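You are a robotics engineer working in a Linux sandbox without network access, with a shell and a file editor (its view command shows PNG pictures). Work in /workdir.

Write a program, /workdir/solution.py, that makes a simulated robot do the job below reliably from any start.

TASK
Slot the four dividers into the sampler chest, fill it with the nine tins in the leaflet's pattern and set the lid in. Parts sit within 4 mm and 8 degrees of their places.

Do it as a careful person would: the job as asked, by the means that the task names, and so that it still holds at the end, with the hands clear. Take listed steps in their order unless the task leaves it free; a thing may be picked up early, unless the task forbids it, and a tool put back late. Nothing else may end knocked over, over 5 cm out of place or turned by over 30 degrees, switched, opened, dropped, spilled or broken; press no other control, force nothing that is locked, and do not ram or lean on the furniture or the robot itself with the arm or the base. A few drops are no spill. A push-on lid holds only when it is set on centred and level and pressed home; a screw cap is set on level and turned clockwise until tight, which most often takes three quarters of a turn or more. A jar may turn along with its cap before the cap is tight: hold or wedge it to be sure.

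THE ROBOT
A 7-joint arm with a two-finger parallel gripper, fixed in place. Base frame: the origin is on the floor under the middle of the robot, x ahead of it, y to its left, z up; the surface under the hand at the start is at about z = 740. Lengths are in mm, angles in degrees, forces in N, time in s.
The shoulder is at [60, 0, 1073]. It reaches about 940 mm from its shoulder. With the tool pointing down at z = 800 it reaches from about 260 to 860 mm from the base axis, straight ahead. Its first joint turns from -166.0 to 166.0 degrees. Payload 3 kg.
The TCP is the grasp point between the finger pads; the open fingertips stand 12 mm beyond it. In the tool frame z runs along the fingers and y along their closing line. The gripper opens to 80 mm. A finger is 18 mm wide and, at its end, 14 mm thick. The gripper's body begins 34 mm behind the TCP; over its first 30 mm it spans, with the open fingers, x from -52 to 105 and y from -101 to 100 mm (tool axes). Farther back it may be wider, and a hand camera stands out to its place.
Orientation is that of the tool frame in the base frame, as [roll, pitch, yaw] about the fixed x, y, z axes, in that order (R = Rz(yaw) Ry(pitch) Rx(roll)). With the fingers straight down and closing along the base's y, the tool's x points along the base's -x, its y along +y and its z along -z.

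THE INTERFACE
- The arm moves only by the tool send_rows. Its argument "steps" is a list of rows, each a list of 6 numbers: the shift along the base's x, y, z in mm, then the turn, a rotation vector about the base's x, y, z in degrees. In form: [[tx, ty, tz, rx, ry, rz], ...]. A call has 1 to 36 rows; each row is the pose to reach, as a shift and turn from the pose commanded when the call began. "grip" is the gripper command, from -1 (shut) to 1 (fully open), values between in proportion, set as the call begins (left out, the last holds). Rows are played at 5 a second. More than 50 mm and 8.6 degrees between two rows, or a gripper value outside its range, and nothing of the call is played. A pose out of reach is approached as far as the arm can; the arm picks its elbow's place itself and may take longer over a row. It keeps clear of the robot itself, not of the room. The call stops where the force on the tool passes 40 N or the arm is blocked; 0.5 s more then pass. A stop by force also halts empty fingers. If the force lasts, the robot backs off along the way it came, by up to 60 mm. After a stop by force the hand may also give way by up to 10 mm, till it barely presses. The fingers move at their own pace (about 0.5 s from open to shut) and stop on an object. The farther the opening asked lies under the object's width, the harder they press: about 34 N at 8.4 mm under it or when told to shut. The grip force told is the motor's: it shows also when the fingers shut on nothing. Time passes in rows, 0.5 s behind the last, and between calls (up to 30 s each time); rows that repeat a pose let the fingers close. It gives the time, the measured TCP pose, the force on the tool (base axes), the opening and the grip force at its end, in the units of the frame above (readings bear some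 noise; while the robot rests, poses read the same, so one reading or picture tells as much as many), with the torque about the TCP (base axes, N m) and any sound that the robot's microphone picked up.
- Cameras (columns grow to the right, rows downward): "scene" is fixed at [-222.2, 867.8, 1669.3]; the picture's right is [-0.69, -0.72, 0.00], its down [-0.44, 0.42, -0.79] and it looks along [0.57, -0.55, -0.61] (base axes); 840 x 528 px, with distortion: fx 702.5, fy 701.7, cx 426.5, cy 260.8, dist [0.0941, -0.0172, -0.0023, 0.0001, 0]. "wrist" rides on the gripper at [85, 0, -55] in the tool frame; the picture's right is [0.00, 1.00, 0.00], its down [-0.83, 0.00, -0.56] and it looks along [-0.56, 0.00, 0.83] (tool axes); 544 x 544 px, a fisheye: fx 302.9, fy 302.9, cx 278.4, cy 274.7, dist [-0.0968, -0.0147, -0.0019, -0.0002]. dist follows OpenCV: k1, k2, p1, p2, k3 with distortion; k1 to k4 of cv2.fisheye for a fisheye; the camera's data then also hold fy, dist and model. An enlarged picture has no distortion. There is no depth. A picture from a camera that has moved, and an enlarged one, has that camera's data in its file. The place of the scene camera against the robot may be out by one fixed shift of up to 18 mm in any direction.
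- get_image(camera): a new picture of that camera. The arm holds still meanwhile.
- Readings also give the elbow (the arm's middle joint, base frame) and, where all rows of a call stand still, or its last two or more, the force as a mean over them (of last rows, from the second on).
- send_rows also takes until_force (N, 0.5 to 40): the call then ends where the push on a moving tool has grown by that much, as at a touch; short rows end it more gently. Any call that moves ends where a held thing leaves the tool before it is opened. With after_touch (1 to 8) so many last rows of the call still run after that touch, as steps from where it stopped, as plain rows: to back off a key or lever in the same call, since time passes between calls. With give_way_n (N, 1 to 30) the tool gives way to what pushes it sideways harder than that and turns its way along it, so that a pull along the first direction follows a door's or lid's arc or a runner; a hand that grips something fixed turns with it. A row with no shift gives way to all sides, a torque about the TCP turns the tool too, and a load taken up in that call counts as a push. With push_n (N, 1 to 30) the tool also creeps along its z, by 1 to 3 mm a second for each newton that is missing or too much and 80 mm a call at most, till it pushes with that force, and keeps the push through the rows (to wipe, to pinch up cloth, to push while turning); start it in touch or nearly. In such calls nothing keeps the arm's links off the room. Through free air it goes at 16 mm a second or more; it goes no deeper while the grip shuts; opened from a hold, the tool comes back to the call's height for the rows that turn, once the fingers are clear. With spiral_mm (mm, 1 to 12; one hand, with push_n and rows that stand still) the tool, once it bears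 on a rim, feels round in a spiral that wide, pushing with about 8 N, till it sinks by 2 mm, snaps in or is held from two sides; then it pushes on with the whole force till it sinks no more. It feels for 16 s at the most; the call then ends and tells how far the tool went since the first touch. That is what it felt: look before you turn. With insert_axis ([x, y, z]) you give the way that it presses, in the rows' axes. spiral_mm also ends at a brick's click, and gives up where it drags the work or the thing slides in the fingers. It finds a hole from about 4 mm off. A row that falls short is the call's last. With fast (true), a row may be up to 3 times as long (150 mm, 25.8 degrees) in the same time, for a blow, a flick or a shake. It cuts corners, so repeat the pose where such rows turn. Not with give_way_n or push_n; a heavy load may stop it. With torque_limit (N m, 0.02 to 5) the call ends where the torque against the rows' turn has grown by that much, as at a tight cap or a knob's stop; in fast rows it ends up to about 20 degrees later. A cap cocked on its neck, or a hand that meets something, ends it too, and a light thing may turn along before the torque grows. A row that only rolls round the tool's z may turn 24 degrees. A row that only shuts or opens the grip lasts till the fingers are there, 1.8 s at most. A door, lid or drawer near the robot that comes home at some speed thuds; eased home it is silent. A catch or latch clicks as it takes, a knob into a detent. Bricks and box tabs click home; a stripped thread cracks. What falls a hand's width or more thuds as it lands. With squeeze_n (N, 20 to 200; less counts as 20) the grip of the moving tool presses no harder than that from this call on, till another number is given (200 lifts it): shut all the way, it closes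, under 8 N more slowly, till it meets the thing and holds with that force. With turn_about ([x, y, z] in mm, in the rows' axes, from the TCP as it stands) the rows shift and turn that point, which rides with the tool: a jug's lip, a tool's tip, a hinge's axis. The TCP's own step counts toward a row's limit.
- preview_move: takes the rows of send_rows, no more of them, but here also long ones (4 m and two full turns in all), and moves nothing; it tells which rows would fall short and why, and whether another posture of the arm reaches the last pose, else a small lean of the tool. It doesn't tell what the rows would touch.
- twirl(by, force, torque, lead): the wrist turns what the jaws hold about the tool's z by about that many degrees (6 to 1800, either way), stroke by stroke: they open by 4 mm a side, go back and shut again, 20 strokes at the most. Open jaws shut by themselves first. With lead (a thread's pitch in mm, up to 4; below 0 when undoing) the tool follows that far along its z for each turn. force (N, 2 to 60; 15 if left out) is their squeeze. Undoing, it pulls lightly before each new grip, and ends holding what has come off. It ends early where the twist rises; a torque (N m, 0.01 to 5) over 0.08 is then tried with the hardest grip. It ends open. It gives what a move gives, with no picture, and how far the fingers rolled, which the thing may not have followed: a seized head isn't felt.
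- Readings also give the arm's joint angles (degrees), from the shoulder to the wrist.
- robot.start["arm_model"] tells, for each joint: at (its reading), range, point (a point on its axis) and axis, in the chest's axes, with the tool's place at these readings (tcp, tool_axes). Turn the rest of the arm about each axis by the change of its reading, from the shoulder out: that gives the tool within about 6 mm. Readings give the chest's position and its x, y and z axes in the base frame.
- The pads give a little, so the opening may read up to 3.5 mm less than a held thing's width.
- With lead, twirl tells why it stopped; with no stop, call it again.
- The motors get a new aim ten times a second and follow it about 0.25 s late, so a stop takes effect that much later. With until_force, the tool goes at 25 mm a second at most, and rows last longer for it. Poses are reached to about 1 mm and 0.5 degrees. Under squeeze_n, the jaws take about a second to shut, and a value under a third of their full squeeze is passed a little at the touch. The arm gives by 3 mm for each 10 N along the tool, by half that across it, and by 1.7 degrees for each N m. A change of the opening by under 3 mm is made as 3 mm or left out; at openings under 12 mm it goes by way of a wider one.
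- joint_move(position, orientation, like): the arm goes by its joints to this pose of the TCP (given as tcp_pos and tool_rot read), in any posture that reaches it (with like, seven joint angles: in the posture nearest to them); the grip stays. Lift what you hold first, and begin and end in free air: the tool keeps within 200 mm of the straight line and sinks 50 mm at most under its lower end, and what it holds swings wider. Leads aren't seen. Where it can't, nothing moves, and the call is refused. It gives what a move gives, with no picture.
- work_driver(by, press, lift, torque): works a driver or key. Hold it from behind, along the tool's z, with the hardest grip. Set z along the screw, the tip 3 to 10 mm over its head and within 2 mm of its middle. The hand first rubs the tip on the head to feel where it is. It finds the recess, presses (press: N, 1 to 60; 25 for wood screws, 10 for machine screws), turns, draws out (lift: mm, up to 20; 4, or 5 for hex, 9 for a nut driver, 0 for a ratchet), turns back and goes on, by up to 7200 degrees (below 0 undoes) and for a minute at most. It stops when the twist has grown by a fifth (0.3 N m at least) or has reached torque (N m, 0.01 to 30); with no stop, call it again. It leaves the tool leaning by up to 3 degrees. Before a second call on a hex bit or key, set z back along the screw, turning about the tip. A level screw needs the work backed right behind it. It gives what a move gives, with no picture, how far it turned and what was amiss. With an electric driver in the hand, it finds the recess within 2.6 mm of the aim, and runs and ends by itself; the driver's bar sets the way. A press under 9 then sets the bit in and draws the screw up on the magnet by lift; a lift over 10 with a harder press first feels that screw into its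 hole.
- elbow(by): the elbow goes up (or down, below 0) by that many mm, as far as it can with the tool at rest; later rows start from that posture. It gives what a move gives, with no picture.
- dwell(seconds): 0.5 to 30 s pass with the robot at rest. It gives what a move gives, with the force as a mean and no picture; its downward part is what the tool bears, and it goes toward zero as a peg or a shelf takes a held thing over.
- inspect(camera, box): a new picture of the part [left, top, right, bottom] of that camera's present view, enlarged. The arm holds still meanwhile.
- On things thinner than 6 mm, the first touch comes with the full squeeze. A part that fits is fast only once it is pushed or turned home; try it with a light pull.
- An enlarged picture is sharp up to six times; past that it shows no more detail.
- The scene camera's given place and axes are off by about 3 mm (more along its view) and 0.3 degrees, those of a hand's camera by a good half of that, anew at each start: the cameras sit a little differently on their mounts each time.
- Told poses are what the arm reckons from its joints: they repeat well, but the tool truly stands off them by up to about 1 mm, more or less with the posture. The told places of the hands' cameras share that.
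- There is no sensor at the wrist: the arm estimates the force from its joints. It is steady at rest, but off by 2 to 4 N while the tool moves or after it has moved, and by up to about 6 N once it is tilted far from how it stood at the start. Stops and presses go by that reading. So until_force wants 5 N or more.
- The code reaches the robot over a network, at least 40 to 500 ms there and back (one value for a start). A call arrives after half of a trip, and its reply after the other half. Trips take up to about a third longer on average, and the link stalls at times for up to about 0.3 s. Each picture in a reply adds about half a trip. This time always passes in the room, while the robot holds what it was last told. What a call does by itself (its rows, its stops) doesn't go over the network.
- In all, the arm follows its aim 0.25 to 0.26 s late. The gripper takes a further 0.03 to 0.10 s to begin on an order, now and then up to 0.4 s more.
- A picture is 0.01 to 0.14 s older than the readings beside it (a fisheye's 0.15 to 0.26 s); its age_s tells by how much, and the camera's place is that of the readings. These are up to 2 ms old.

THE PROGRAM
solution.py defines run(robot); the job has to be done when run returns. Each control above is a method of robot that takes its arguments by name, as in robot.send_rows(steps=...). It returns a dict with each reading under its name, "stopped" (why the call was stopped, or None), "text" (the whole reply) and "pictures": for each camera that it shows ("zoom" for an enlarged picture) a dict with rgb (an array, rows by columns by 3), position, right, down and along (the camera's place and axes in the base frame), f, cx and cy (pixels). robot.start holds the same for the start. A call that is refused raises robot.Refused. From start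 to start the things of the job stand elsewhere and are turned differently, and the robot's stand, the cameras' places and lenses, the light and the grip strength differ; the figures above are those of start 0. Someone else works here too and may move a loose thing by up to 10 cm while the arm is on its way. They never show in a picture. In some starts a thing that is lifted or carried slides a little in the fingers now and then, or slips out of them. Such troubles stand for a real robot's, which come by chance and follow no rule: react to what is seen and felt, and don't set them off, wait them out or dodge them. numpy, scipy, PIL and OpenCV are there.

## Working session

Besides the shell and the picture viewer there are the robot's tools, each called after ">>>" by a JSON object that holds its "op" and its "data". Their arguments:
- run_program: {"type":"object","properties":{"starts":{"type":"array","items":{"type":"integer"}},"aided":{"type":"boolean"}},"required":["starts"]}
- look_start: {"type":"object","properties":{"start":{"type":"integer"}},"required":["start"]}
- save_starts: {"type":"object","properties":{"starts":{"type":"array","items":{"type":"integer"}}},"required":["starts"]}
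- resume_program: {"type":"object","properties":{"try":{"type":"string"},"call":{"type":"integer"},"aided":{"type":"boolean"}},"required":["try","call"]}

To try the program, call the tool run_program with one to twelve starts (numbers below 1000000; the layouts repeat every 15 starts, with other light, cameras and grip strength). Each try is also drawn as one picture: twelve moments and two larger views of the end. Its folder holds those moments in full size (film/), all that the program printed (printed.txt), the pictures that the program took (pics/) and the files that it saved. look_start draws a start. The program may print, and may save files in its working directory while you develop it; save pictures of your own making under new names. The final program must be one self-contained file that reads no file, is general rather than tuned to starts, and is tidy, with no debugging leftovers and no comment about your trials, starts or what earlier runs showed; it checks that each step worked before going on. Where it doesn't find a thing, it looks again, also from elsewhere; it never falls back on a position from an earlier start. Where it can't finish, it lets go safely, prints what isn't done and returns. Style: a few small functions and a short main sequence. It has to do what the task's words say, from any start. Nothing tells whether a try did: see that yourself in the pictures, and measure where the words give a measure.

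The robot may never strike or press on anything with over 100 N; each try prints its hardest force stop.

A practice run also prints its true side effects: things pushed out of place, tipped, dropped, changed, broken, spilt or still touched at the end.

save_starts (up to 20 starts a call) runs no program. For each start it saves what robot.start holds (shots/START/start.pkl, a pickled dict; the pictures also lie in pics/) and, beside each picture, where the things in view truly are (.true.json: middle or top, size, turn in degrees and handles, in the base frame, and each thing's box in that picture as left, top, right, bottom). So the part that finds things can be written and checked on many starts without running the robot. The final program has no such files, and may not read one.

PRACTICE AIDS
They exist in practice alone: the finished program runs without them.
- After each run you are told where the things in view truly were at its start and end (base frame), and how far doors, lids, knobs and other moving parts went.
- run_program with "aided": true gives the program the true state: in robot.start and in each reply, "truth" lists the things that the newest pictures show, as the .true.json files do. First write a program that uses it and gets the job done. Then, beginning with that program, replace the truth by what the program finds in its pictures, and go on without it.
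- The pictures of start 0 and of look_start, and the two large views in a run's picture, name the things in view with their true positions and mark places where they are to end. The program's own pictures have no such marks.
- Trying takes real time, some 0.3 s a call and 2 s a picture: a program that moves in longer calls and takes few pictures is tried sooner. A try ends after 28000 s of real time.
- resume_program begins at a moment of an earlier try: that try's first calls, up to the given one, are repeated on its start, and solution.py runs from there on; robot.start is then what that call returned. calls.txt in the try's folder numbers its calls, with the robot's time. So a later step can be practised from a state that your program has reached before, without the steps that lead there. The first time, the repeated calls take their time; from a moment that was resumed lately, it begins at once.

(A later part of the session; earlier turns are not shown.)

View /tmp/m1.png

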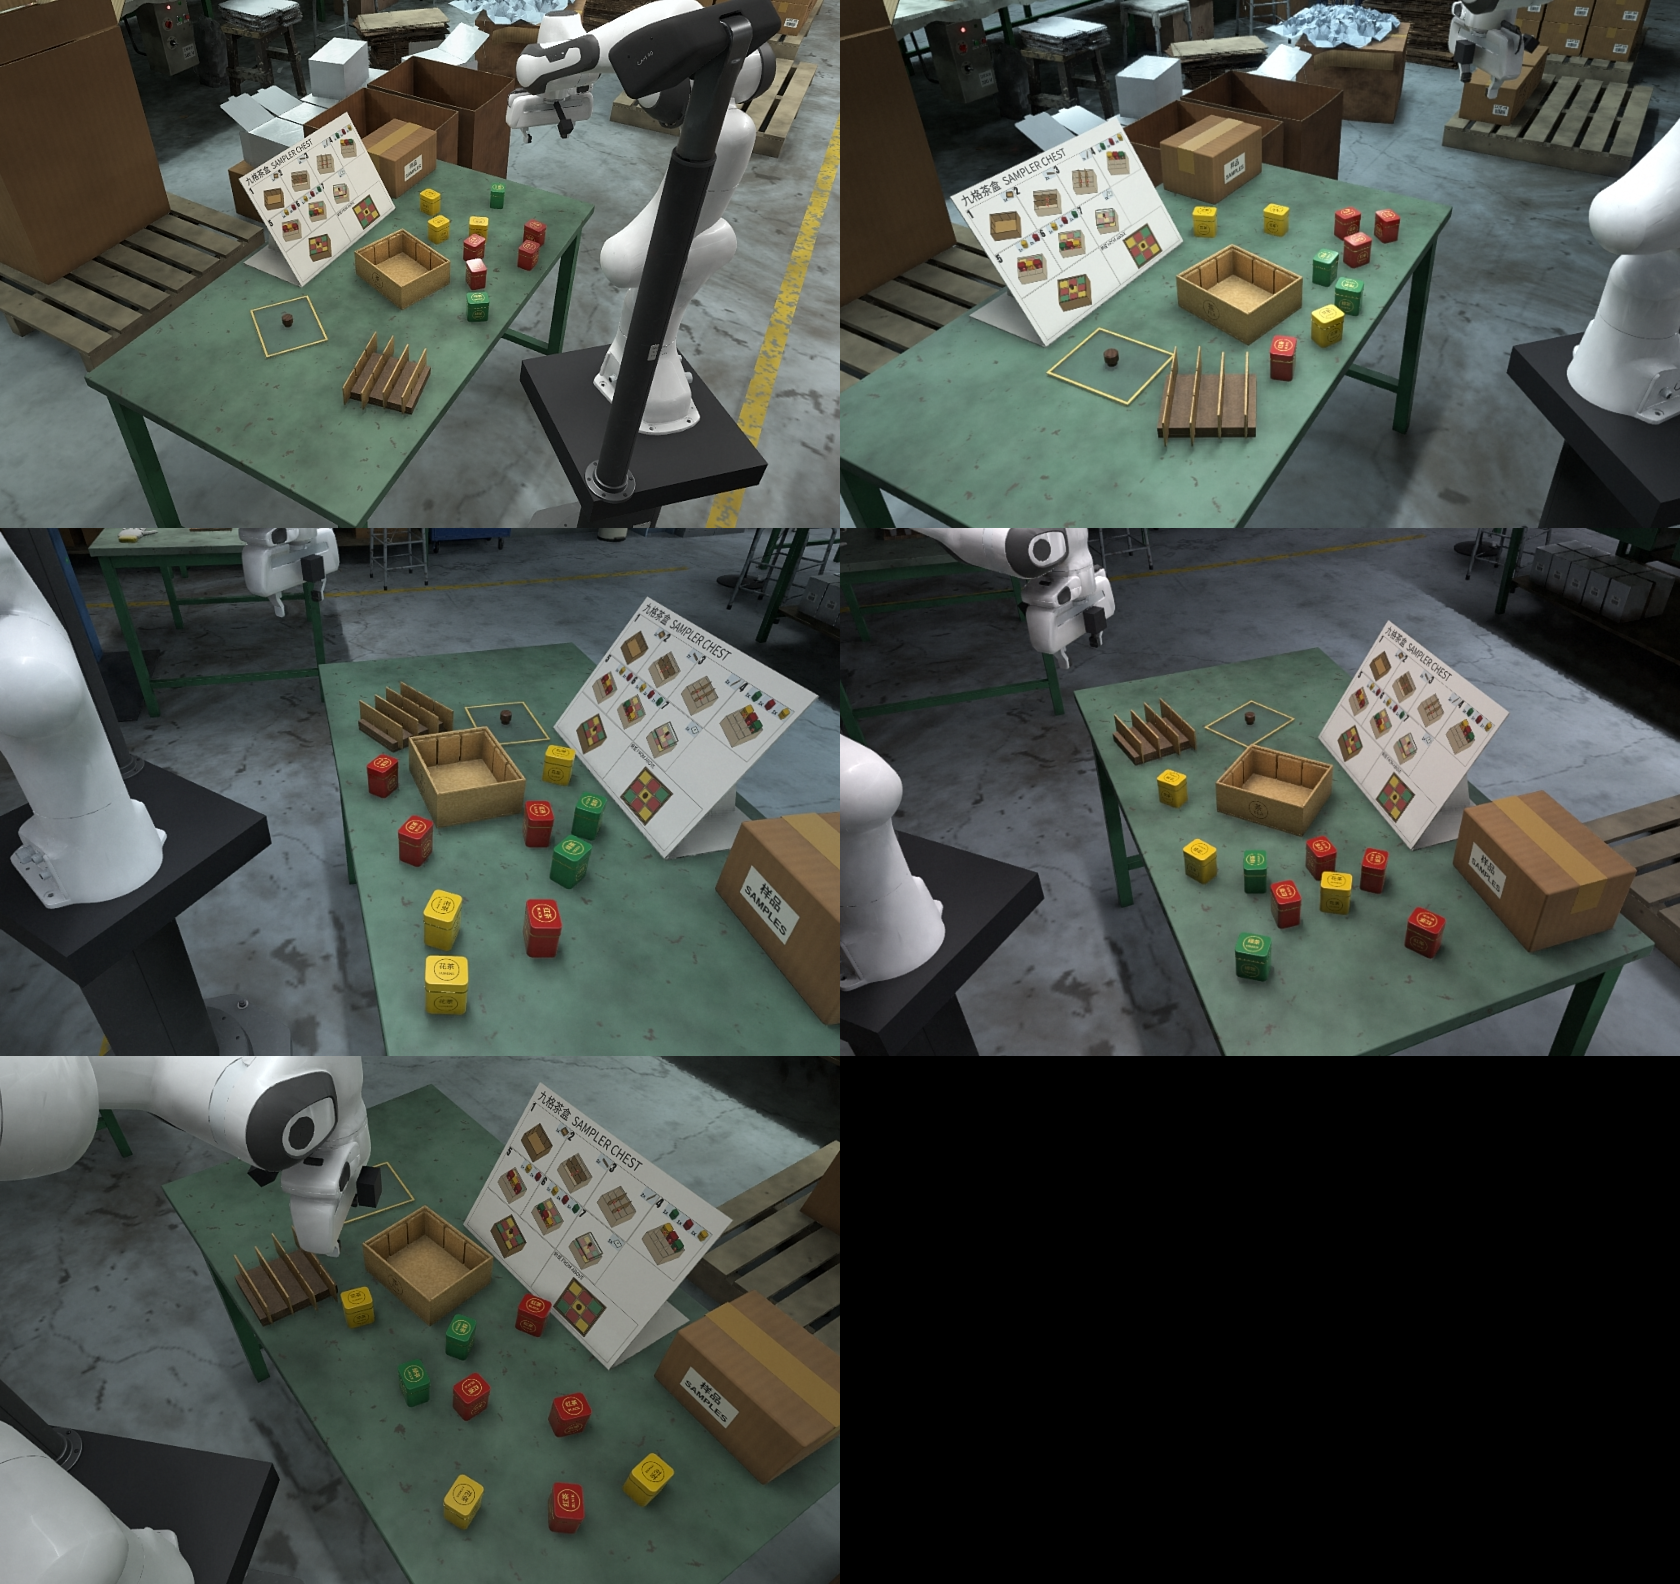

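View /tmp/m2.png

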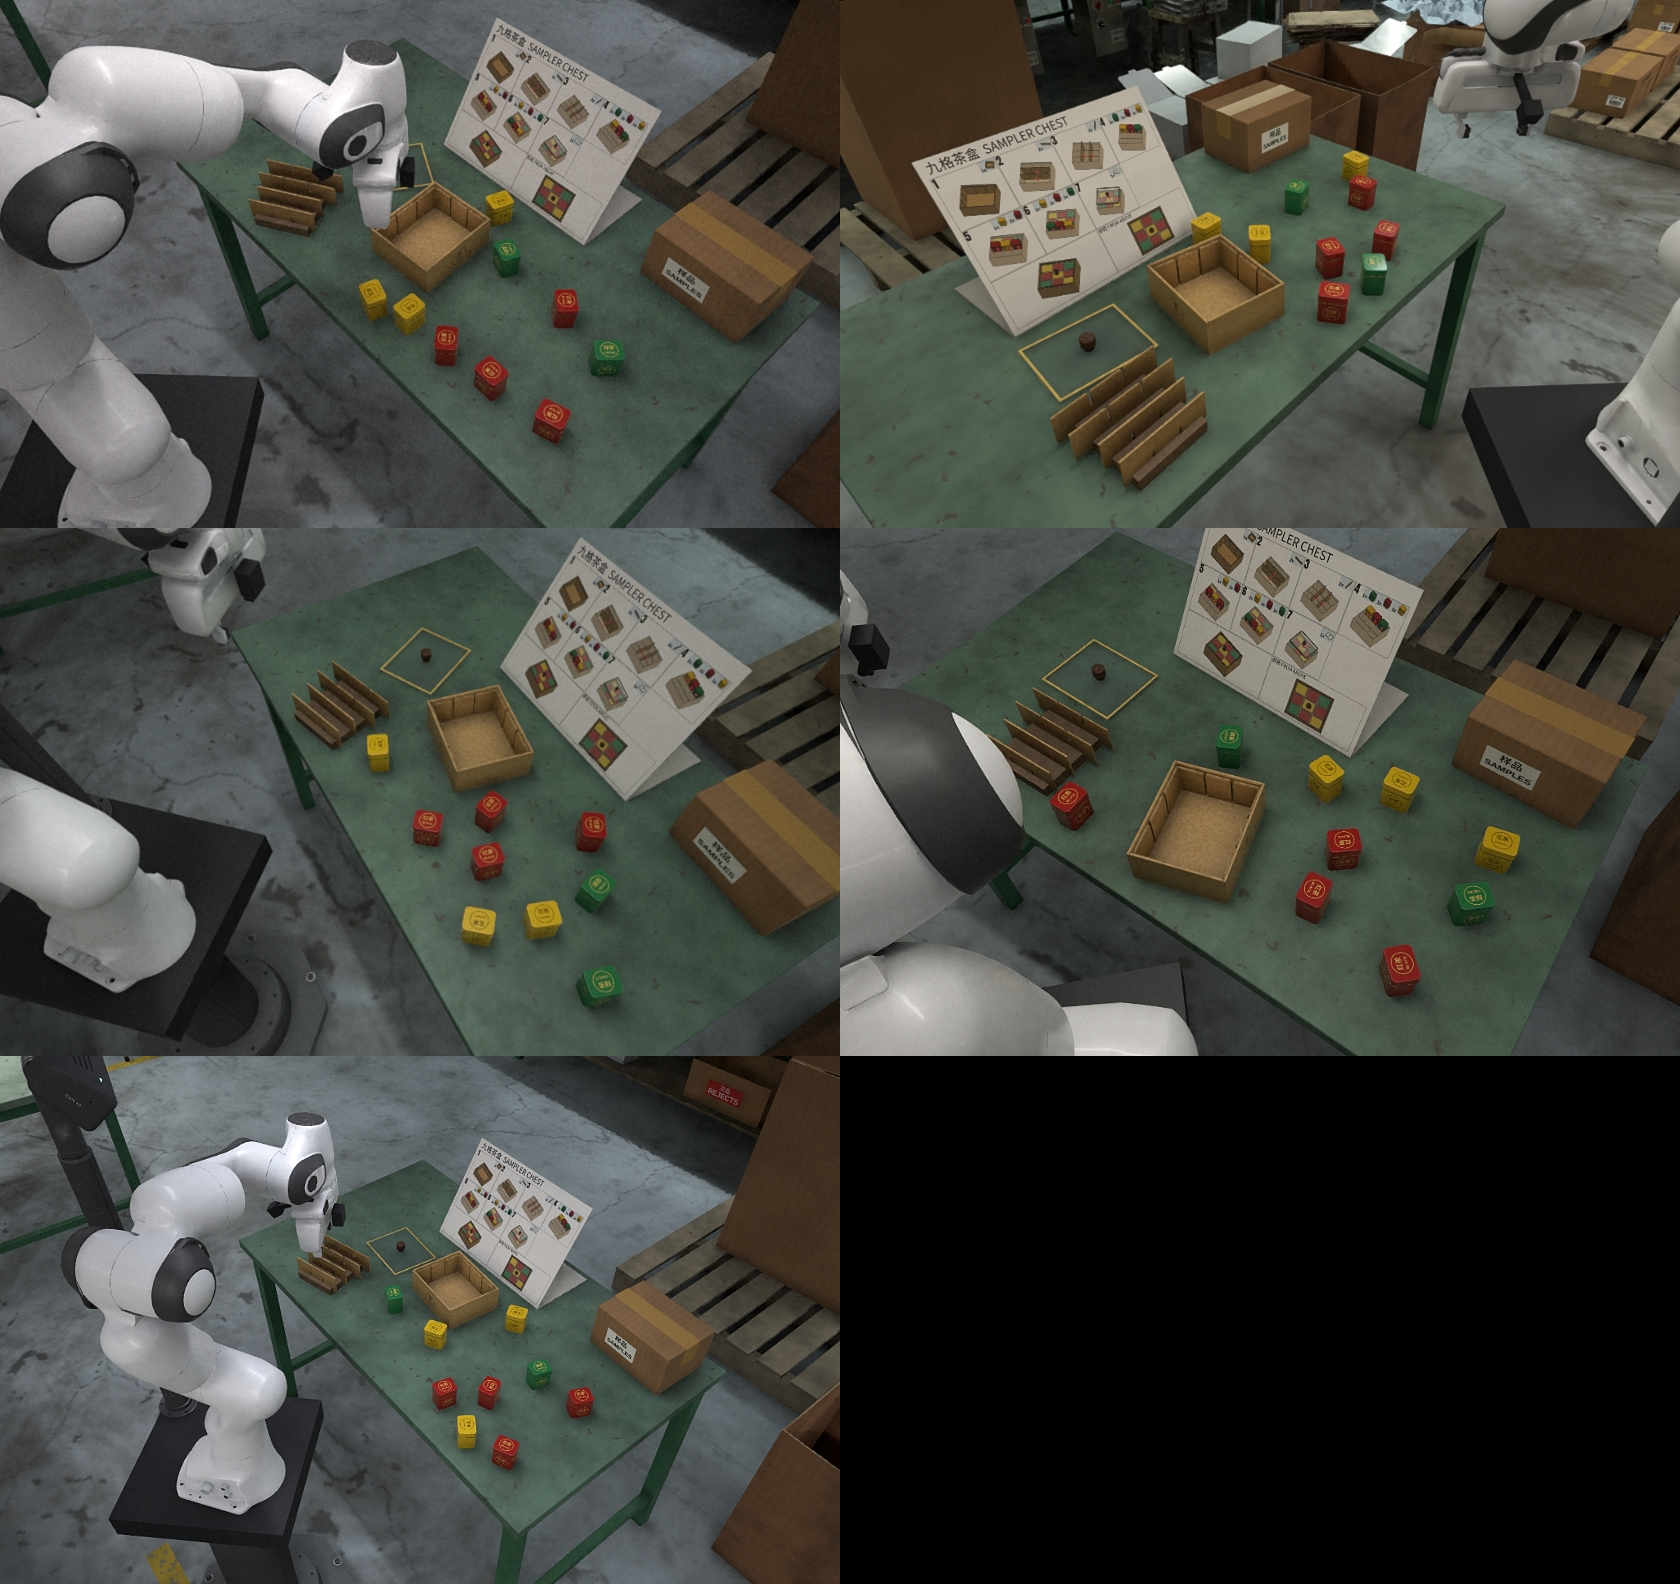

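```bash
cd /workdir; cat > solution.py <<'E'
import numpy as np
def run(robot):
    print(robot.start.keys())
    r=robot.inspect(camera='scene',box=[185,65,410,275]); print(r['text']); print(r.keys()); print({k:v for k,v in r['pictures']['zoom'].items() if k!='rgb'}, r['pictures']['zoom']['rgb'].shape)
    robot.inspect(camera='scene',box=[195,100,305,200])
    robot.inspect(camera='scene',box=[280,80,390,180])
    robot.inspect(camera='scene',box=[310,150,410,230])
    robot.inspect(camera='scene',box=[230,160,330,250])
    robot.inspect(camera='scene',box=[310,230,455,355])
    robot.inspect(camera='scene',box=[235,310,375,435])
    robot.inspect(camera='scene',box=[165,290,285,385])
    r=robot.inspect(camera='wrist',box=[180,370,375,490]); print({k:v for k,v in r['pictures']['zoom'].items() if k!='rgb'}, r['pictures']['zoom']['rgb'].shape)
    r=robot.send_rows(steps=[[10,0,0,0,0,0]]); print(r['text']); print(r.keys(), r['pictures'].keys())
    r=robot.preview_move(steps=[[500,0,-250,0,0,0]]); print(r)
    r=robot.get_image(camera='wrist'); print(r['text']); print(r.keys(), r['pictures'].keys())
E
```

```text
(no output)
```

>>> {"op": "run_program", "data": {"starts": [0]}}

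```text
start 0: the program ran to its end; ended at 5 s after 12 calls; force stops 0; side effects: none; picture: runs/002_start0/film.png
truly, at the start (base frame, mm): sampler chest middle [590.0, 199.0, 776.0], turned -82.0 degrees; long divider middle [537.0, 431.0, 774.0], turned -92.0 degrees; short divider middle [457.0, 433.0, 774.0], turned -92.0 degrees; long divider middle [577.0, 429.0, 774.0], turned -92.0 degrees; short divider middle [497.0, 432.0, 774.0], turned -92.0 degrees; sampler tin middle [768.0, 95.0, 769.0], turned -6.0 degrees; sampler tin middle [451.0, -35.0, 769.0], turned 129.0 degrees; sampler tin middle [576.0, -282.0, 769.0], turned -25.0 degrees; sampler tin middle [581.0, -112.0, 769.0], turned -23.0 degrees; sampler tin middle [657.0, -43.0, 769.0], turned -166.0 degrees; sampler tin middle [552.0, -198.0, 769.0], turned -74.0 degrees; sampler tin middle [688.0, -268.0, 769.0], turned -114.0 degrees; sampler tin middle [565.0, 37.0, 769.0], turned -142.0 degrees; sampler tin middle [749.0, -122.0, 769.0], turned -150.0 degrees; chest lid middle [725.0, 471.0, 755.0], turned -47.0 degrees
truly, at the end (base frame, mm): sampler chest middle [590.0, 199.0, 776.0], turned -82.0 degrees; long divider middle [537.0, 431.0, 774.0], turned -92.0 degrees; short divider middle [457.0, 433.0, 774.0], turned -92.0 degrees; long divider middle [577.0, 429.0, 774.0], turned -92.0 degrees; short divider middle [497.0, 432.0, 774.0], turned -92.0 degrees; sampler tin middle [768.0, 95.0, 769.0], turned -6.0 degrees; sampler tin middle [451.0, -35.0, 769.0], turned 129.0 degrees; sampler tin middle [576.0, -282.0, 769.0], turned -25.0 degrees; sampler tin middle [581.0, -112.0, 769.0], turned -23.0 degrees; sampler tin middle [657.0, -43.0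, 769.0], turned -166.0 degrees; sampler tin middle [552.0, -198.0, 769.0], turned -74.0 degrees; sampler tin middle [688.0, -268.0, 769.0], turned -114.0 degrees; sampler tin middle [565.0, 37.0, 769.0], turned -142.0 degrees; sampler tin middle [749.0, -122.0, 769.0], turned -150.0 degrees; chest lid middle [725.0, 471.0, 755.0], turned -47.0 degrees
dict_keys(['stopped', 'text', 'time', 'tcp_pos', 'tool_rot', 'wrist_force', 'torque', 'finger_gap', 'gripper_force', 'joint angles', 'elbow', 'chest position', 'chest axes', 'pictures', 'arm_model'])
2.52 times; it has an f, cx and cy of its own
dict_keys(['stopped', 'text', '2.52 times; it has an f, cx and cy of its own', 'pictures'])
{'position': array([-222.2,  867.8, 1669.3]), 'right': array([-0.6915, -0.7224,  0.    ]), 'down': array([-0.443 ,  0.4241, -0.7899]), 'along': array([ 0.5706, -0.5462, -0.6132]), 'f': 1771.5, 'cx': 741.9, 'cy': 489.7, 'age_s': 0.065} (526, 840, 3)
{'position': array([ 308.5,  117. , 1134.2]), 'right': array([-5.e-04,  1.e+00,  8.e-04]), 'down': array([ 8.270e-01, -1.000e-04,  5.621e-01]), 'along': array([ 0.5621,  0.0009, -0.827 ]), 'f': 584.1, 'cx': 274.8, 'cy': -125.2, 'age_s': 0.218} (544, 544, 3)
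time: 4.4
tcp_pos: [403.6, 116.9, 1079.6]
tool_rot: [179.9, -0.1, 180.0]
wrist_force: [0.4, -1.0, -0.4]
torque: [0.13, -0.07, -0.04]
finger_gap: 80.0
gripper_force: 0.0
joint angles: [19.6, -33.5, -0.8, 149.7, -0.4, 63.9, 19.1]
elbow: [-39.0, -37.0, 1382.0]
joints allow a turn about the tool's z of: [150.0, -280.0]
chest position: [0.0, -0.0, 1072.9]
chest axes: [[1.0, 0.0, 0.0], [0.0, 1.0, 0.0], [0.0, 0.0, 1.0]]
dict_keys(['stopped', 'text', 'time', 'tcp_pos', 'tool_rot', 'wrist_force', 'torque', 'finger_gap', 'gripper_force', 'joint angles', 'elbow', "joints allow a turn about the tool's z of", 'chest position', 'chest axes', 'pictures']) dict_keys([])
{'stopped': None, 'text': 'would fall short: row 1 (row 1: the arm is stretched; short by 50.0 mm and 0.0 degrees; no clear posture reaches the last pose from here)', 'would fall short': 'row 1 (row 1: the arm is stretched; short by 50.0 mm and 0.0 degrees; no clear posture reaches the last pose from here)', 'pictures': {}}
taken
dict_keys(['stopped', 'text', 'taken', 'pictures']) dict_keys(['wrist'])
```

```bash
cd /workdir; ls -R runs/002_start0; cat runs/002_start0/calls.txt
```

```text
runs/002_start0:
calls.txt
film
film.png
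pics
printed.txt
solution.py

runs/002_start0/film:
00_0s.png
01_0s.png
02_0s.png
03_0s.png
04_0s.png
05_0s.png
06_5s.png
07_5s.png
08_5s.png
09_5s.png
10_5s.png
11_5s.png

runs/002_start0/pics:
000_scene.json
000_scene.png
000_wrist.json
000_wrist.png
001_zoom.json
001_zoom.png
002_zoom.json
002_zoom.png
003_zoom.json
003_zoom.png
004_zoom.json
004_zoom.png
005_zoom.json
005_zoom.png
006_zoom.json
006_zoom.png
007_zoom.json
007_zoom.png
008_zoom.json
008_zoom.png
009_zoom.json
009_zoom.png
012_wrist.json
012_wrist.png
1 0.1 s inspect
2 0.5 s inspect
3 0.9 s inspect
4 1.3 s inspect
5 1.7 s inspect
6 2.1 s inspect
7 2.5 s inspect
8 2.9 s inspect
9 3.3 s inspect
10 4.4 s send_rows
11 4.7 s preview_move
12 4.9 s get_image
```

View /workdir/runs/002_start0/film.png

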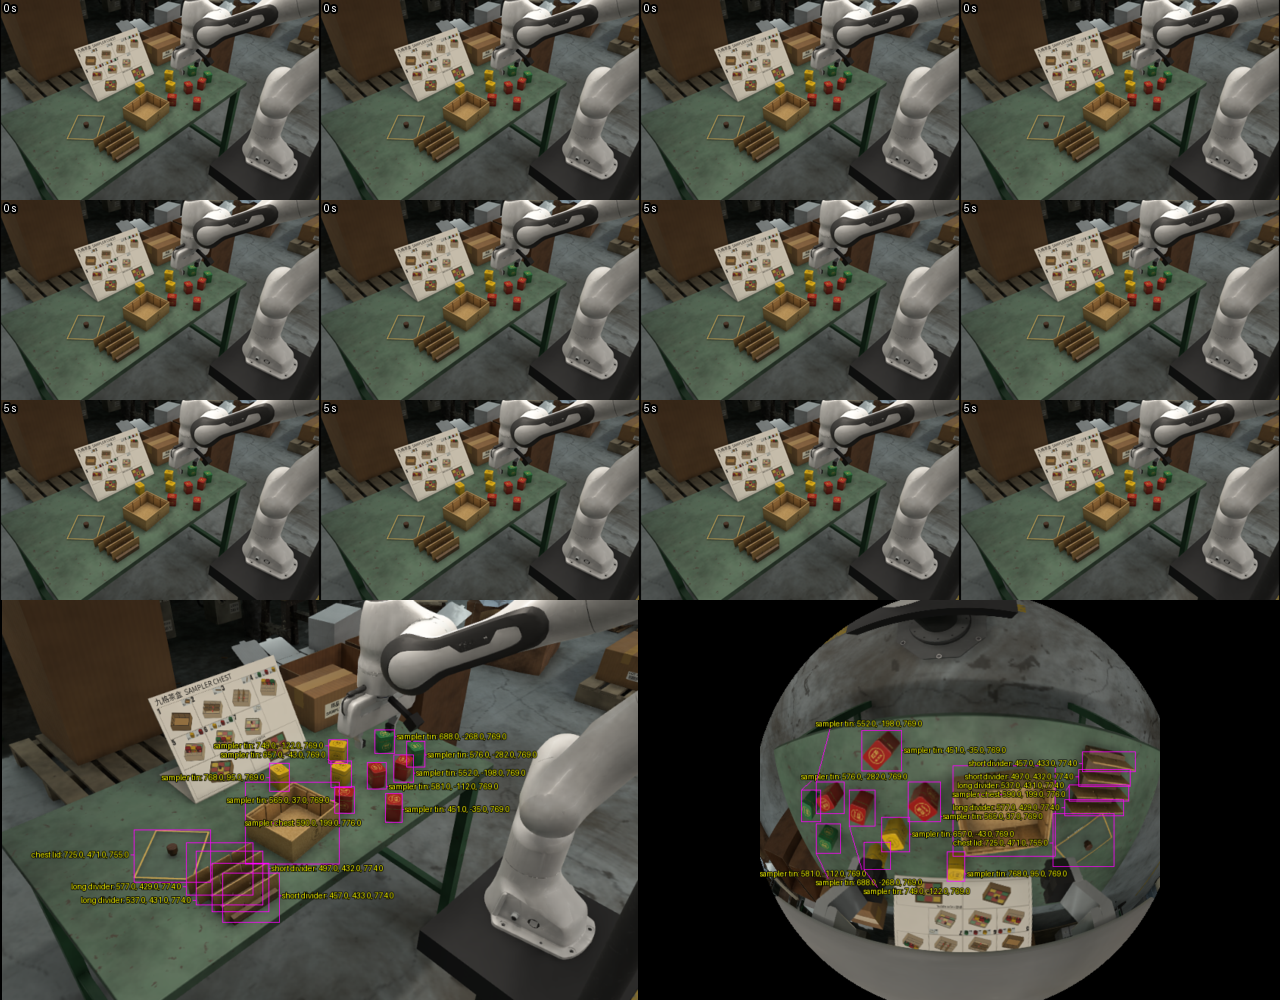

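```bash
cd /workdir; cat > mont.py <<'E'
import sys
from PIL import Image
def mont(files,out,cols=2,scale=1):
    ims=[Image.open(f).convert('RGB') for f in files]
    ims=[i.resize((int(i.width*scale),int(i.height*scale)),Image.LANCZOS) for i in ims]
    w=max(i.width for i in ims);h=max(i.height for i in ims)
    M=Image.new('RGB',(w*cols,h*((len(ims)+cols-1)//cols)))
    for k,i in enumerate(ims): M.paste(i,((k%cols)*w,(k//cols)*h))
    M.save(out)
if __name__=='__main__':
    mont(sys.argv[4:],sys.argv[1],int(sys.argv[2]),float(sys.argv[3]))
E
P=runs/002_start0/pics; python3 mont.py /tmp/a.png 2 1 $P/00[2-5]_zoom.png; python3 mont.py /tmp/b.png 2 1 $P/00[16-8]_zoom.png
```

```text
(no output)
```

View /tmp/a.png

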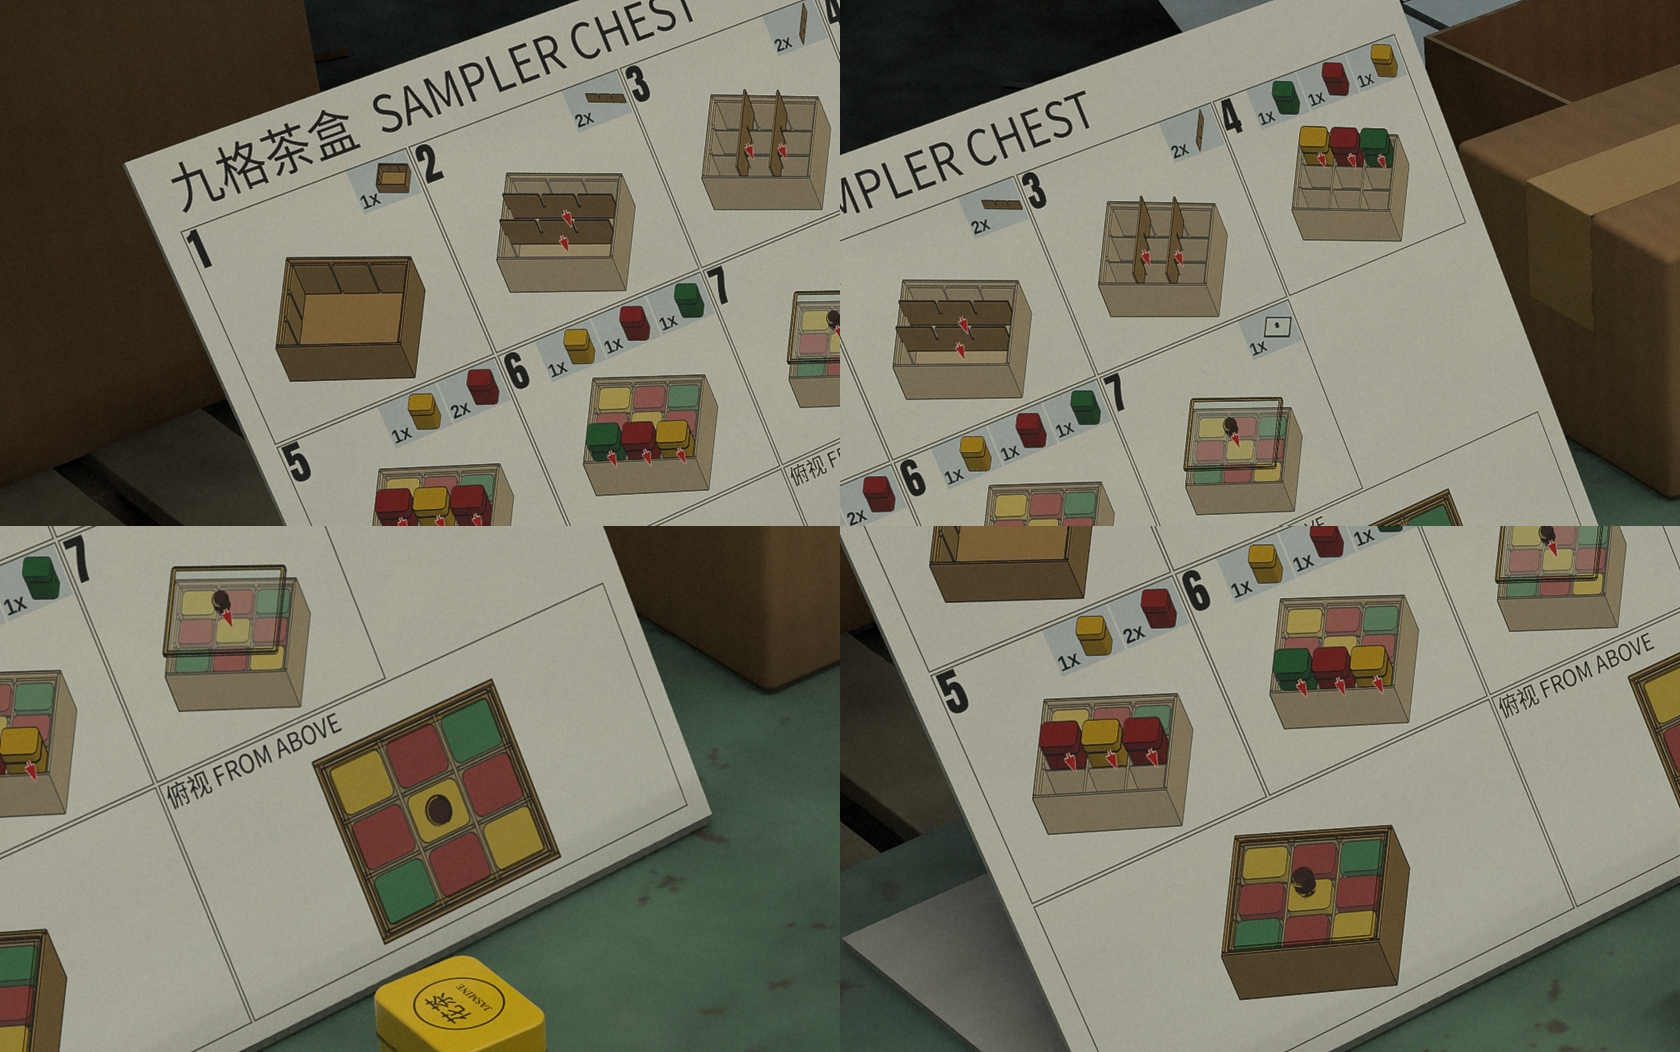

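View /tmp/b.png

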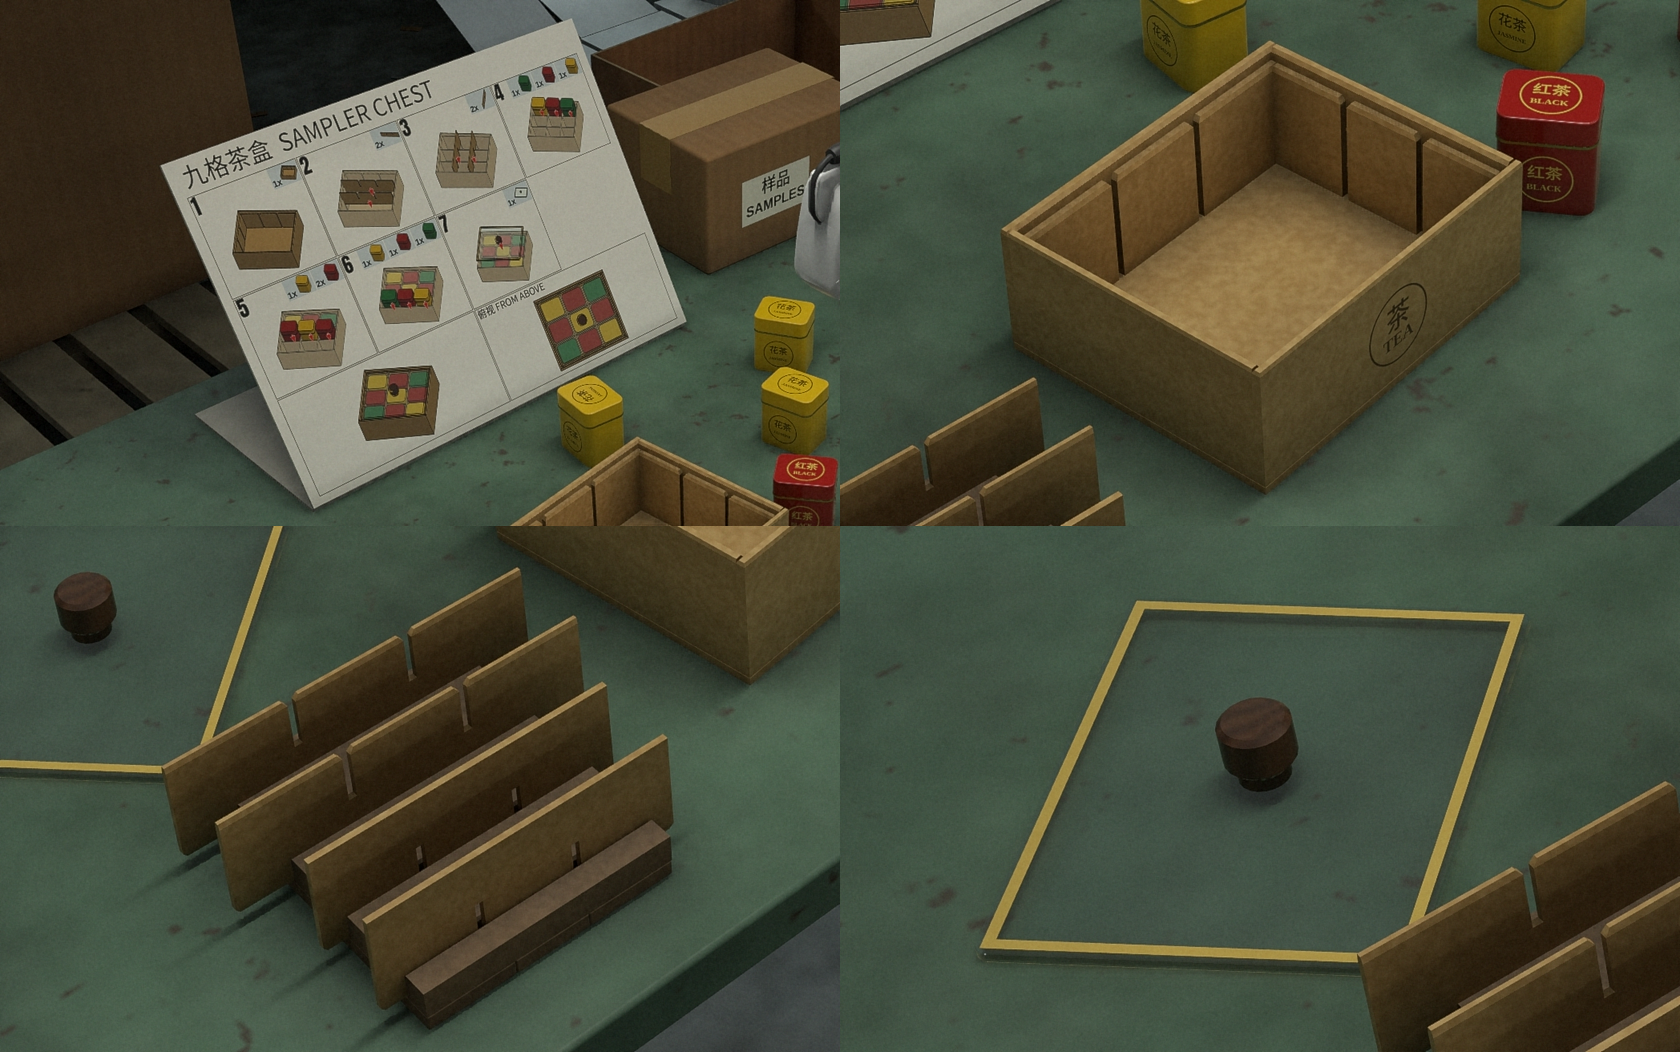

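```bash
cd /workdir; mkdir -p dev; cat > dev/base.py <<'E'
import numpy as np, cv2, pickle
from scipy.spatial.transform import Rotation as Rot
LOG=[]
def tool_axes(heading, lean=0.0):
    return (Rot.from_euler('z',heading,degrees=True)*Rot.from_euler('y',180-lean,degrees=True)).as_matrix()
class Arm:
    def __init__(s,robot):
        s.robot=robot; s.take(robot.start)
    def take(s,r):
        s.r=r; s.p=np.array(r['tcp_pos']); s.R=Rot.from_euler('xyz',r['tool_rot'],degrees=True).as_matrix(); return r
    def go(s,p,R,step=40,turn=8,hold=0,**kw):
        d=np.array(p,float)-s.p; w=Rot.from_matrix(R@s.R.T).as_rotvec(degrees=True)
        n=int(max(1,np.ceil(np.linalg.norm(d)/step),np.ceil(np.linalg.norm(w)/turn)))
        rows=[list(np.r_[d,w]*(k+1)/n) for k in range(n)]; rows+= [rows[-1]]*hold
        r=s.take(s.robot.send_rows(steps=[[float(x) for x in q] for q in rows],**kw))
        print('go',np.round(p,1),'err',np.round(s.p-p,2),np.round(Rot.from_matrix(s.R@R.T).as_rotvec(degrees=True),2),'F',r['wrist_force'],'gap',r['finger_gap'],'t',r['time'],r['stopped'] or '', r['joint angles'])
        return r
    def fish(s,pts):
        c=s.robot.start['pictures']['wrist']
        C=np.array([[0,1,0],[-.827,0,-.5621],[-.5621,0,.827]])
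        q=((np.atleast_2d(pts)-s.p)@s.R-[85,0,-55])@C.T
        r=np.hypot(q[:,0],q[:,1]); t=np.arctan2(r,q[:,2]); k=c['dist']
        td=t*(1+k[0]*t**2+k[1]*t**4+k[2]*t**6+k[3]*t**8)
        return q[:,:2]*(c['f']*td/r)[:,None]+[c['cx'],c['cy']]
    def zoom(s,pts,tag):
        uv=s.fish(pts); box=np.clip(np.r_[uv.min(0),uv.max(0)],0,544)
        r=s.robot.inspect(camera='wrist',box=[int(b) for b in box])
        z=r['pictures']['zoom']; LOG.append((tag,s.p,s.R,z,s.r['finger_gap'])); print(tag,box.astype(int),z['f'],z['cx'],z['cy'],r['text'])
    def full(s,tag):
        r=s.robot.get_image(camera='wrist'); LOG.append((tag,s.p,s.R,r['pictures']['wrist'],s.r['finger_gap']))
def save(): pickle.dump(LOG,open('log.pkl','wb'))
def rect(c,yaw,a,b,z):
    u=np.array([np.cos(np.radians(yaw)),np.sin(np.radians(yaw))]);v=np.array([-u[1],u[0]])
    return np.array([[*(np.array(c[:2])+i*a/2*u+j*b/2*v),z] for i in(-1,0,1) for j in(-1,0,1)])
E
cat dev/base.py > solution.py; cat >> solution.py <<'E'
def run(robot):
    a=Arm(robot)
    c=np.array([590,199,0.]); yaw=-82
    for h in (8,98,188,-82+360-360):
        if h==-82:
            a.go(c+[0,0,950],tool_axes(60)); a.go(c+[0,0,950],tool_axes(-30))
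        d=np.array([np.cos(np.radians(h)),np.sin(np.radians(h)),0])
        a.go(c+85*d+[0,0,950],tool_axes(h)); a.go(c+85*d+[0,0,950],tool_axes(h),hold=2)
        a.full('top%d'%h); a.zoom(rect(c,yaw,200,170,812),'top%d'%h)
        if h==8:
            for k,p in enumerate(rect(c,yaw,140,110,812)): a.zoom(rect(p,yaw,70,70,812),'part%d'%k)
        a.go(c+[0,0,880],tool_axes(h)); a.go(c+[0,0,880],tool_axes(h),hold=2)
        a.full('low%d'%h); a.zoom(rect(c,yaw,200,170,812),'low%d'%h)
        if h in(8,98):
            a.zoom(rect(c+d*(70 if h==8 else 85)+np.cross(d,[0,0,1])*(29 if h==8 else 24),yaw,30,30,805),'groove%d'%h)
        a.go(c+[0,0,950],tool_axes(h))
    c=np.array([517,431,0.]); yaw=-92
    for h in (-2,88):
        a.go(c+[0,0,900],tool_axes(h)); a.go(c+[0,0,900],tool_axes(h),hold=2)
        a.full('rack%d'%h); a.zoom(rect(c,yaw,200,170,790),'rack%d'%h)
        if h==-2:
            a.zoom(rect([577,429+28],yaw,50,50,790),'notch');a.zoom(rect([577,429+80],yaw,70,70,780),'end');a.zoom(rect([537,429+80],yaw,70,70,770),'end')
    c=np.array([680,440,0.])
    a.go(c+[0,0,880],tool_axes(40),hold=2); a.full('lid'); a.zoom(rect([725,471],-47,190,160,744),'lid');a.zoom(rect([725,471],-47,40,40,760),'knob')
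    c=np.array([581,-112,0.])
    a.go(a.p+[0,0,50],tool_axes(0)); a.go(c+[0,0,930],tool_axes(-23));a.go(c+[0,0,860],tool_axes(-23),hold=2);a.full('tin'); a.zoom(rect(c,-23,90,70,790),'tin')
    save()
E
```

```text
(no output)
```

>>> {"op": "run_program", "data": {"starts": [0], "aided": true}}

```text
start 0: the program ran to its end; ended at 74 s after 69 calls; force stops 0; side effects: none; picture: runs/003_start0/film.png
truly, at the start (base frame, mm): sampler chest middle [590.0, 199.0, 776.0], turned -82.0 degrees; long divider middle [537.0, 431.0, 774.0], turned -92.0 degrees; short divider middle [457.0, 433.0, 774.0], turned -92.0 degrees; long divider middle [577.0, 429.0, 774.0], turned -92.0 degrees; short divider middle [497.0, 432.0, 774.0], turned -92.0 degrees; sampler tin middle [768.0, 95.0, 769.0], turned -6.0 degrees; sampler tin middle [451.0, -35.0, 769.0], turned 129.0 degrees; sampler tin middle [576.0, -282.0, 769.0], turned -25.0 degrees; sampler tin middle [581.0, -112.0, 769.0], turned -23.0 degrees; sampler tin middle [657.0, -43.0, 769.0], turned -166.0 degrees; sampler tin middle [552.0, -198.0, 769.0], turned -74.0 degrees; sampler tin middle [688.0, -268.0, 769.0], turned -114.0 degrees; sampler tin middle [565.0, 37.0, 769.0], turned -142.0 degrees; sampler tin middle [749.0, -122.0, 769.0], turned -150.0 degrees; chest lid middle [725.0, 471.0, 755.0], turned -47.0 degrees
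truly, at the end (base frame, mm): sampler chest middle [590.0, 199.0, 776.0], turned -82.0 degrees; long divider middle [537.0, 431.0, 774.0], turned -92.0 degrees; short divider middle [457.0, 433.0, 774.0], turned -92.0 degrees; long divider middle [577.0, 429.0, 774.0], turned -92.0 degrees; short divider middle [497.0, 432.0, 774.0], turned -92.0 degrees; sampler tin middle [768.0, 95.0, 769.0], turned -6.0 degrees; sampler tin middle [451.0, -35.0, 769.0], turned 129.0 degrees; sampler tin middle [576.0, -282.0, 769.0], turned -25.0 degrees; sampler tin middle [581.0, -112.0, 769.0], turned -23.0 degrees; sampler tin middle [657.0, -43.0, 769.0], turned -166.0 degrees; sampler tin middle [552.0, -198.0, 769.0], turned -74.0 degrees; sampler tin middle [688.0, -268.0, 769.0], turned -114.0 degrees; sampler tin middle [565.0, 37.0, 769.0], turned -142.0 degrees; sampler tin middle [749.0, -122.0, 769.0], turned -150.0 degrees; chest lid middle [725.0, 471.0, 755.0], turned -47.0 degrees; leaflet middle [954.0, 111.0, 873.0], turned -90.0 degrees
[1.7, -1.6, -0.5] gap 80.0 t 44.5  [24.2, 10.2, -12.3, 125.1, 2.9, 45.1, 91.9]
top-82 [153   0 406 241] 126.9 271.8 271.8 0.42 times; it has an f, cx and cy of its own
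go [590. 199. 880.] err [ 0.4  0.5 -0.3] [ 0.01 -0.1   0.3 ] F [0.7, -1.2, -0.7] gap 80.0 t 46.8  [31.3, 19.5, -10.7, 123.9, 5.8, 37.0, 98.3]
go [590. 199. 880.] err [-0.3 -0.3  1.2] [ 0.01 -0.1   0.2 ] F [1.1, -1.1, -0.4] gap 80.0 t 48.2  [31.3, 19.3, -10.7, 124.1, 5.8, 37.0, 98.3]
low-82 [100  68 457 388] 252.7 271.5 367.4 0.83 times; it has an f, cx and cy of its own
go [590. 199. 950.] err [-0.2  0.2 -0.5] [ 0.01 -0.1  -0.3 ] F [0.9, -0.9, -0.3] gap 80.0 t 50.2  [32.0, 12.0, -11.7, 122.5, 3.4, 45.7, 100.5]
go [517. 431. 900.] err [0.5 0.3 0. ] [-0.1  0.1  0. ] F [1.8, -0.3, 0.6] gap 80.0 t 53.2  [37.3, 25.9, 6.4, 109.4, -3.9, 45.0, 47.8]
go [517. 431. 900.] err [-0.1 -0.4  0. ] [-0.1  0.1  0.1] F [1.0, -1.0, 0.4] gap 80.0 t 54.5  [37.3, 25.8, 6.4, 109.6, -4.0, 44.9, 47.8]
rack-2 [116 100 442 336] 345.1 270.3 376.6 1.14 times; it has an f, cx and cy of its own
notch [282 283 355 335] 2029.4 -9.1 32.4 6.70 times; it has an f, cx and cy of its own
end [333 261 429 333] 1400.4 -256.9 152.7 4.62 times; it has an f, cx and cy of its own
end [335 202 433 287] 1331.9 -253.3 428.6 4.40 times; it has an f, cx and cy of its own
go [517. 431. 900.] err [ 0.5 -0.5 -0.1] [ 0.2  -0.01  0.  ] F [-0.1, -3.4, -1.2] gap 80.0 t 59.7  [23.0, 27.5, 21.7, 109.4, -13.7, 45.5, -35.9]
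go [517. 431. 900.] err [-0.8  0.8 -0.1] [ 0.2  -0.01 -0.2 ] F [0.5, -2.8, -0.5] gap 80.0 t 61.1  [23.1, 27.5, 21.7, 109.5, -13.7, 45.4, -35.6]
rack88 [132  74 420 347] 374.7 278.5 411.1 1.24 times; it has an f, cx and cy of its own
go [680. 440. 880.] err [ 0.3 -0.3 -0.2] [-0.03  0.5   0.1 ] F [1.5, 0.2, -0.1] gap 80.0 t 64.2  [29.0, 52.0, 9.6, 67.9, -8.4, 61.2, -1.1]
lid [136 187 399 353] 546.8 299.1 282.4 1.81 times; it has an f, cx and cy of its own
knob [240 275 298 319] 2029.4 336.1 120.0 6.70 times; it has an f, cx and cy of its own
go [680.3 439.7 929.8] err [0.4 0.2 1.1] [-0.2 -0.5 -0.2] F [0.7, -1.4, 0.0] gap 80.0 t 67.3  [33.6, 47.6, 2.8, 67.5, -2.8, 64.7, 36.9]
go [ 581. -112.  930.] err [-0.6 -0.7 -0.4] [0.17 0.15 0.4 ] F [0.4, -2.2, 0.4] gap 80.0 t 71.1  [1.4, 9.2, -13.7, 130.0, 3.6, 41.3, 7.8]
go [ 581. -112.  860.] err [ 0.2  0.3 -0.4] [-0.01  0.22 -0.1 ] F [1.0, -1.1, 0.3] gap 80.0 t 72.7  [0.6, 17.8, -12.2, 130.7, 6.9, 32.3, 6.2]
tin [198 188 356 338] 973.1 276.8 314.0 3.21 times; it has an f, cx and cy of its own
```

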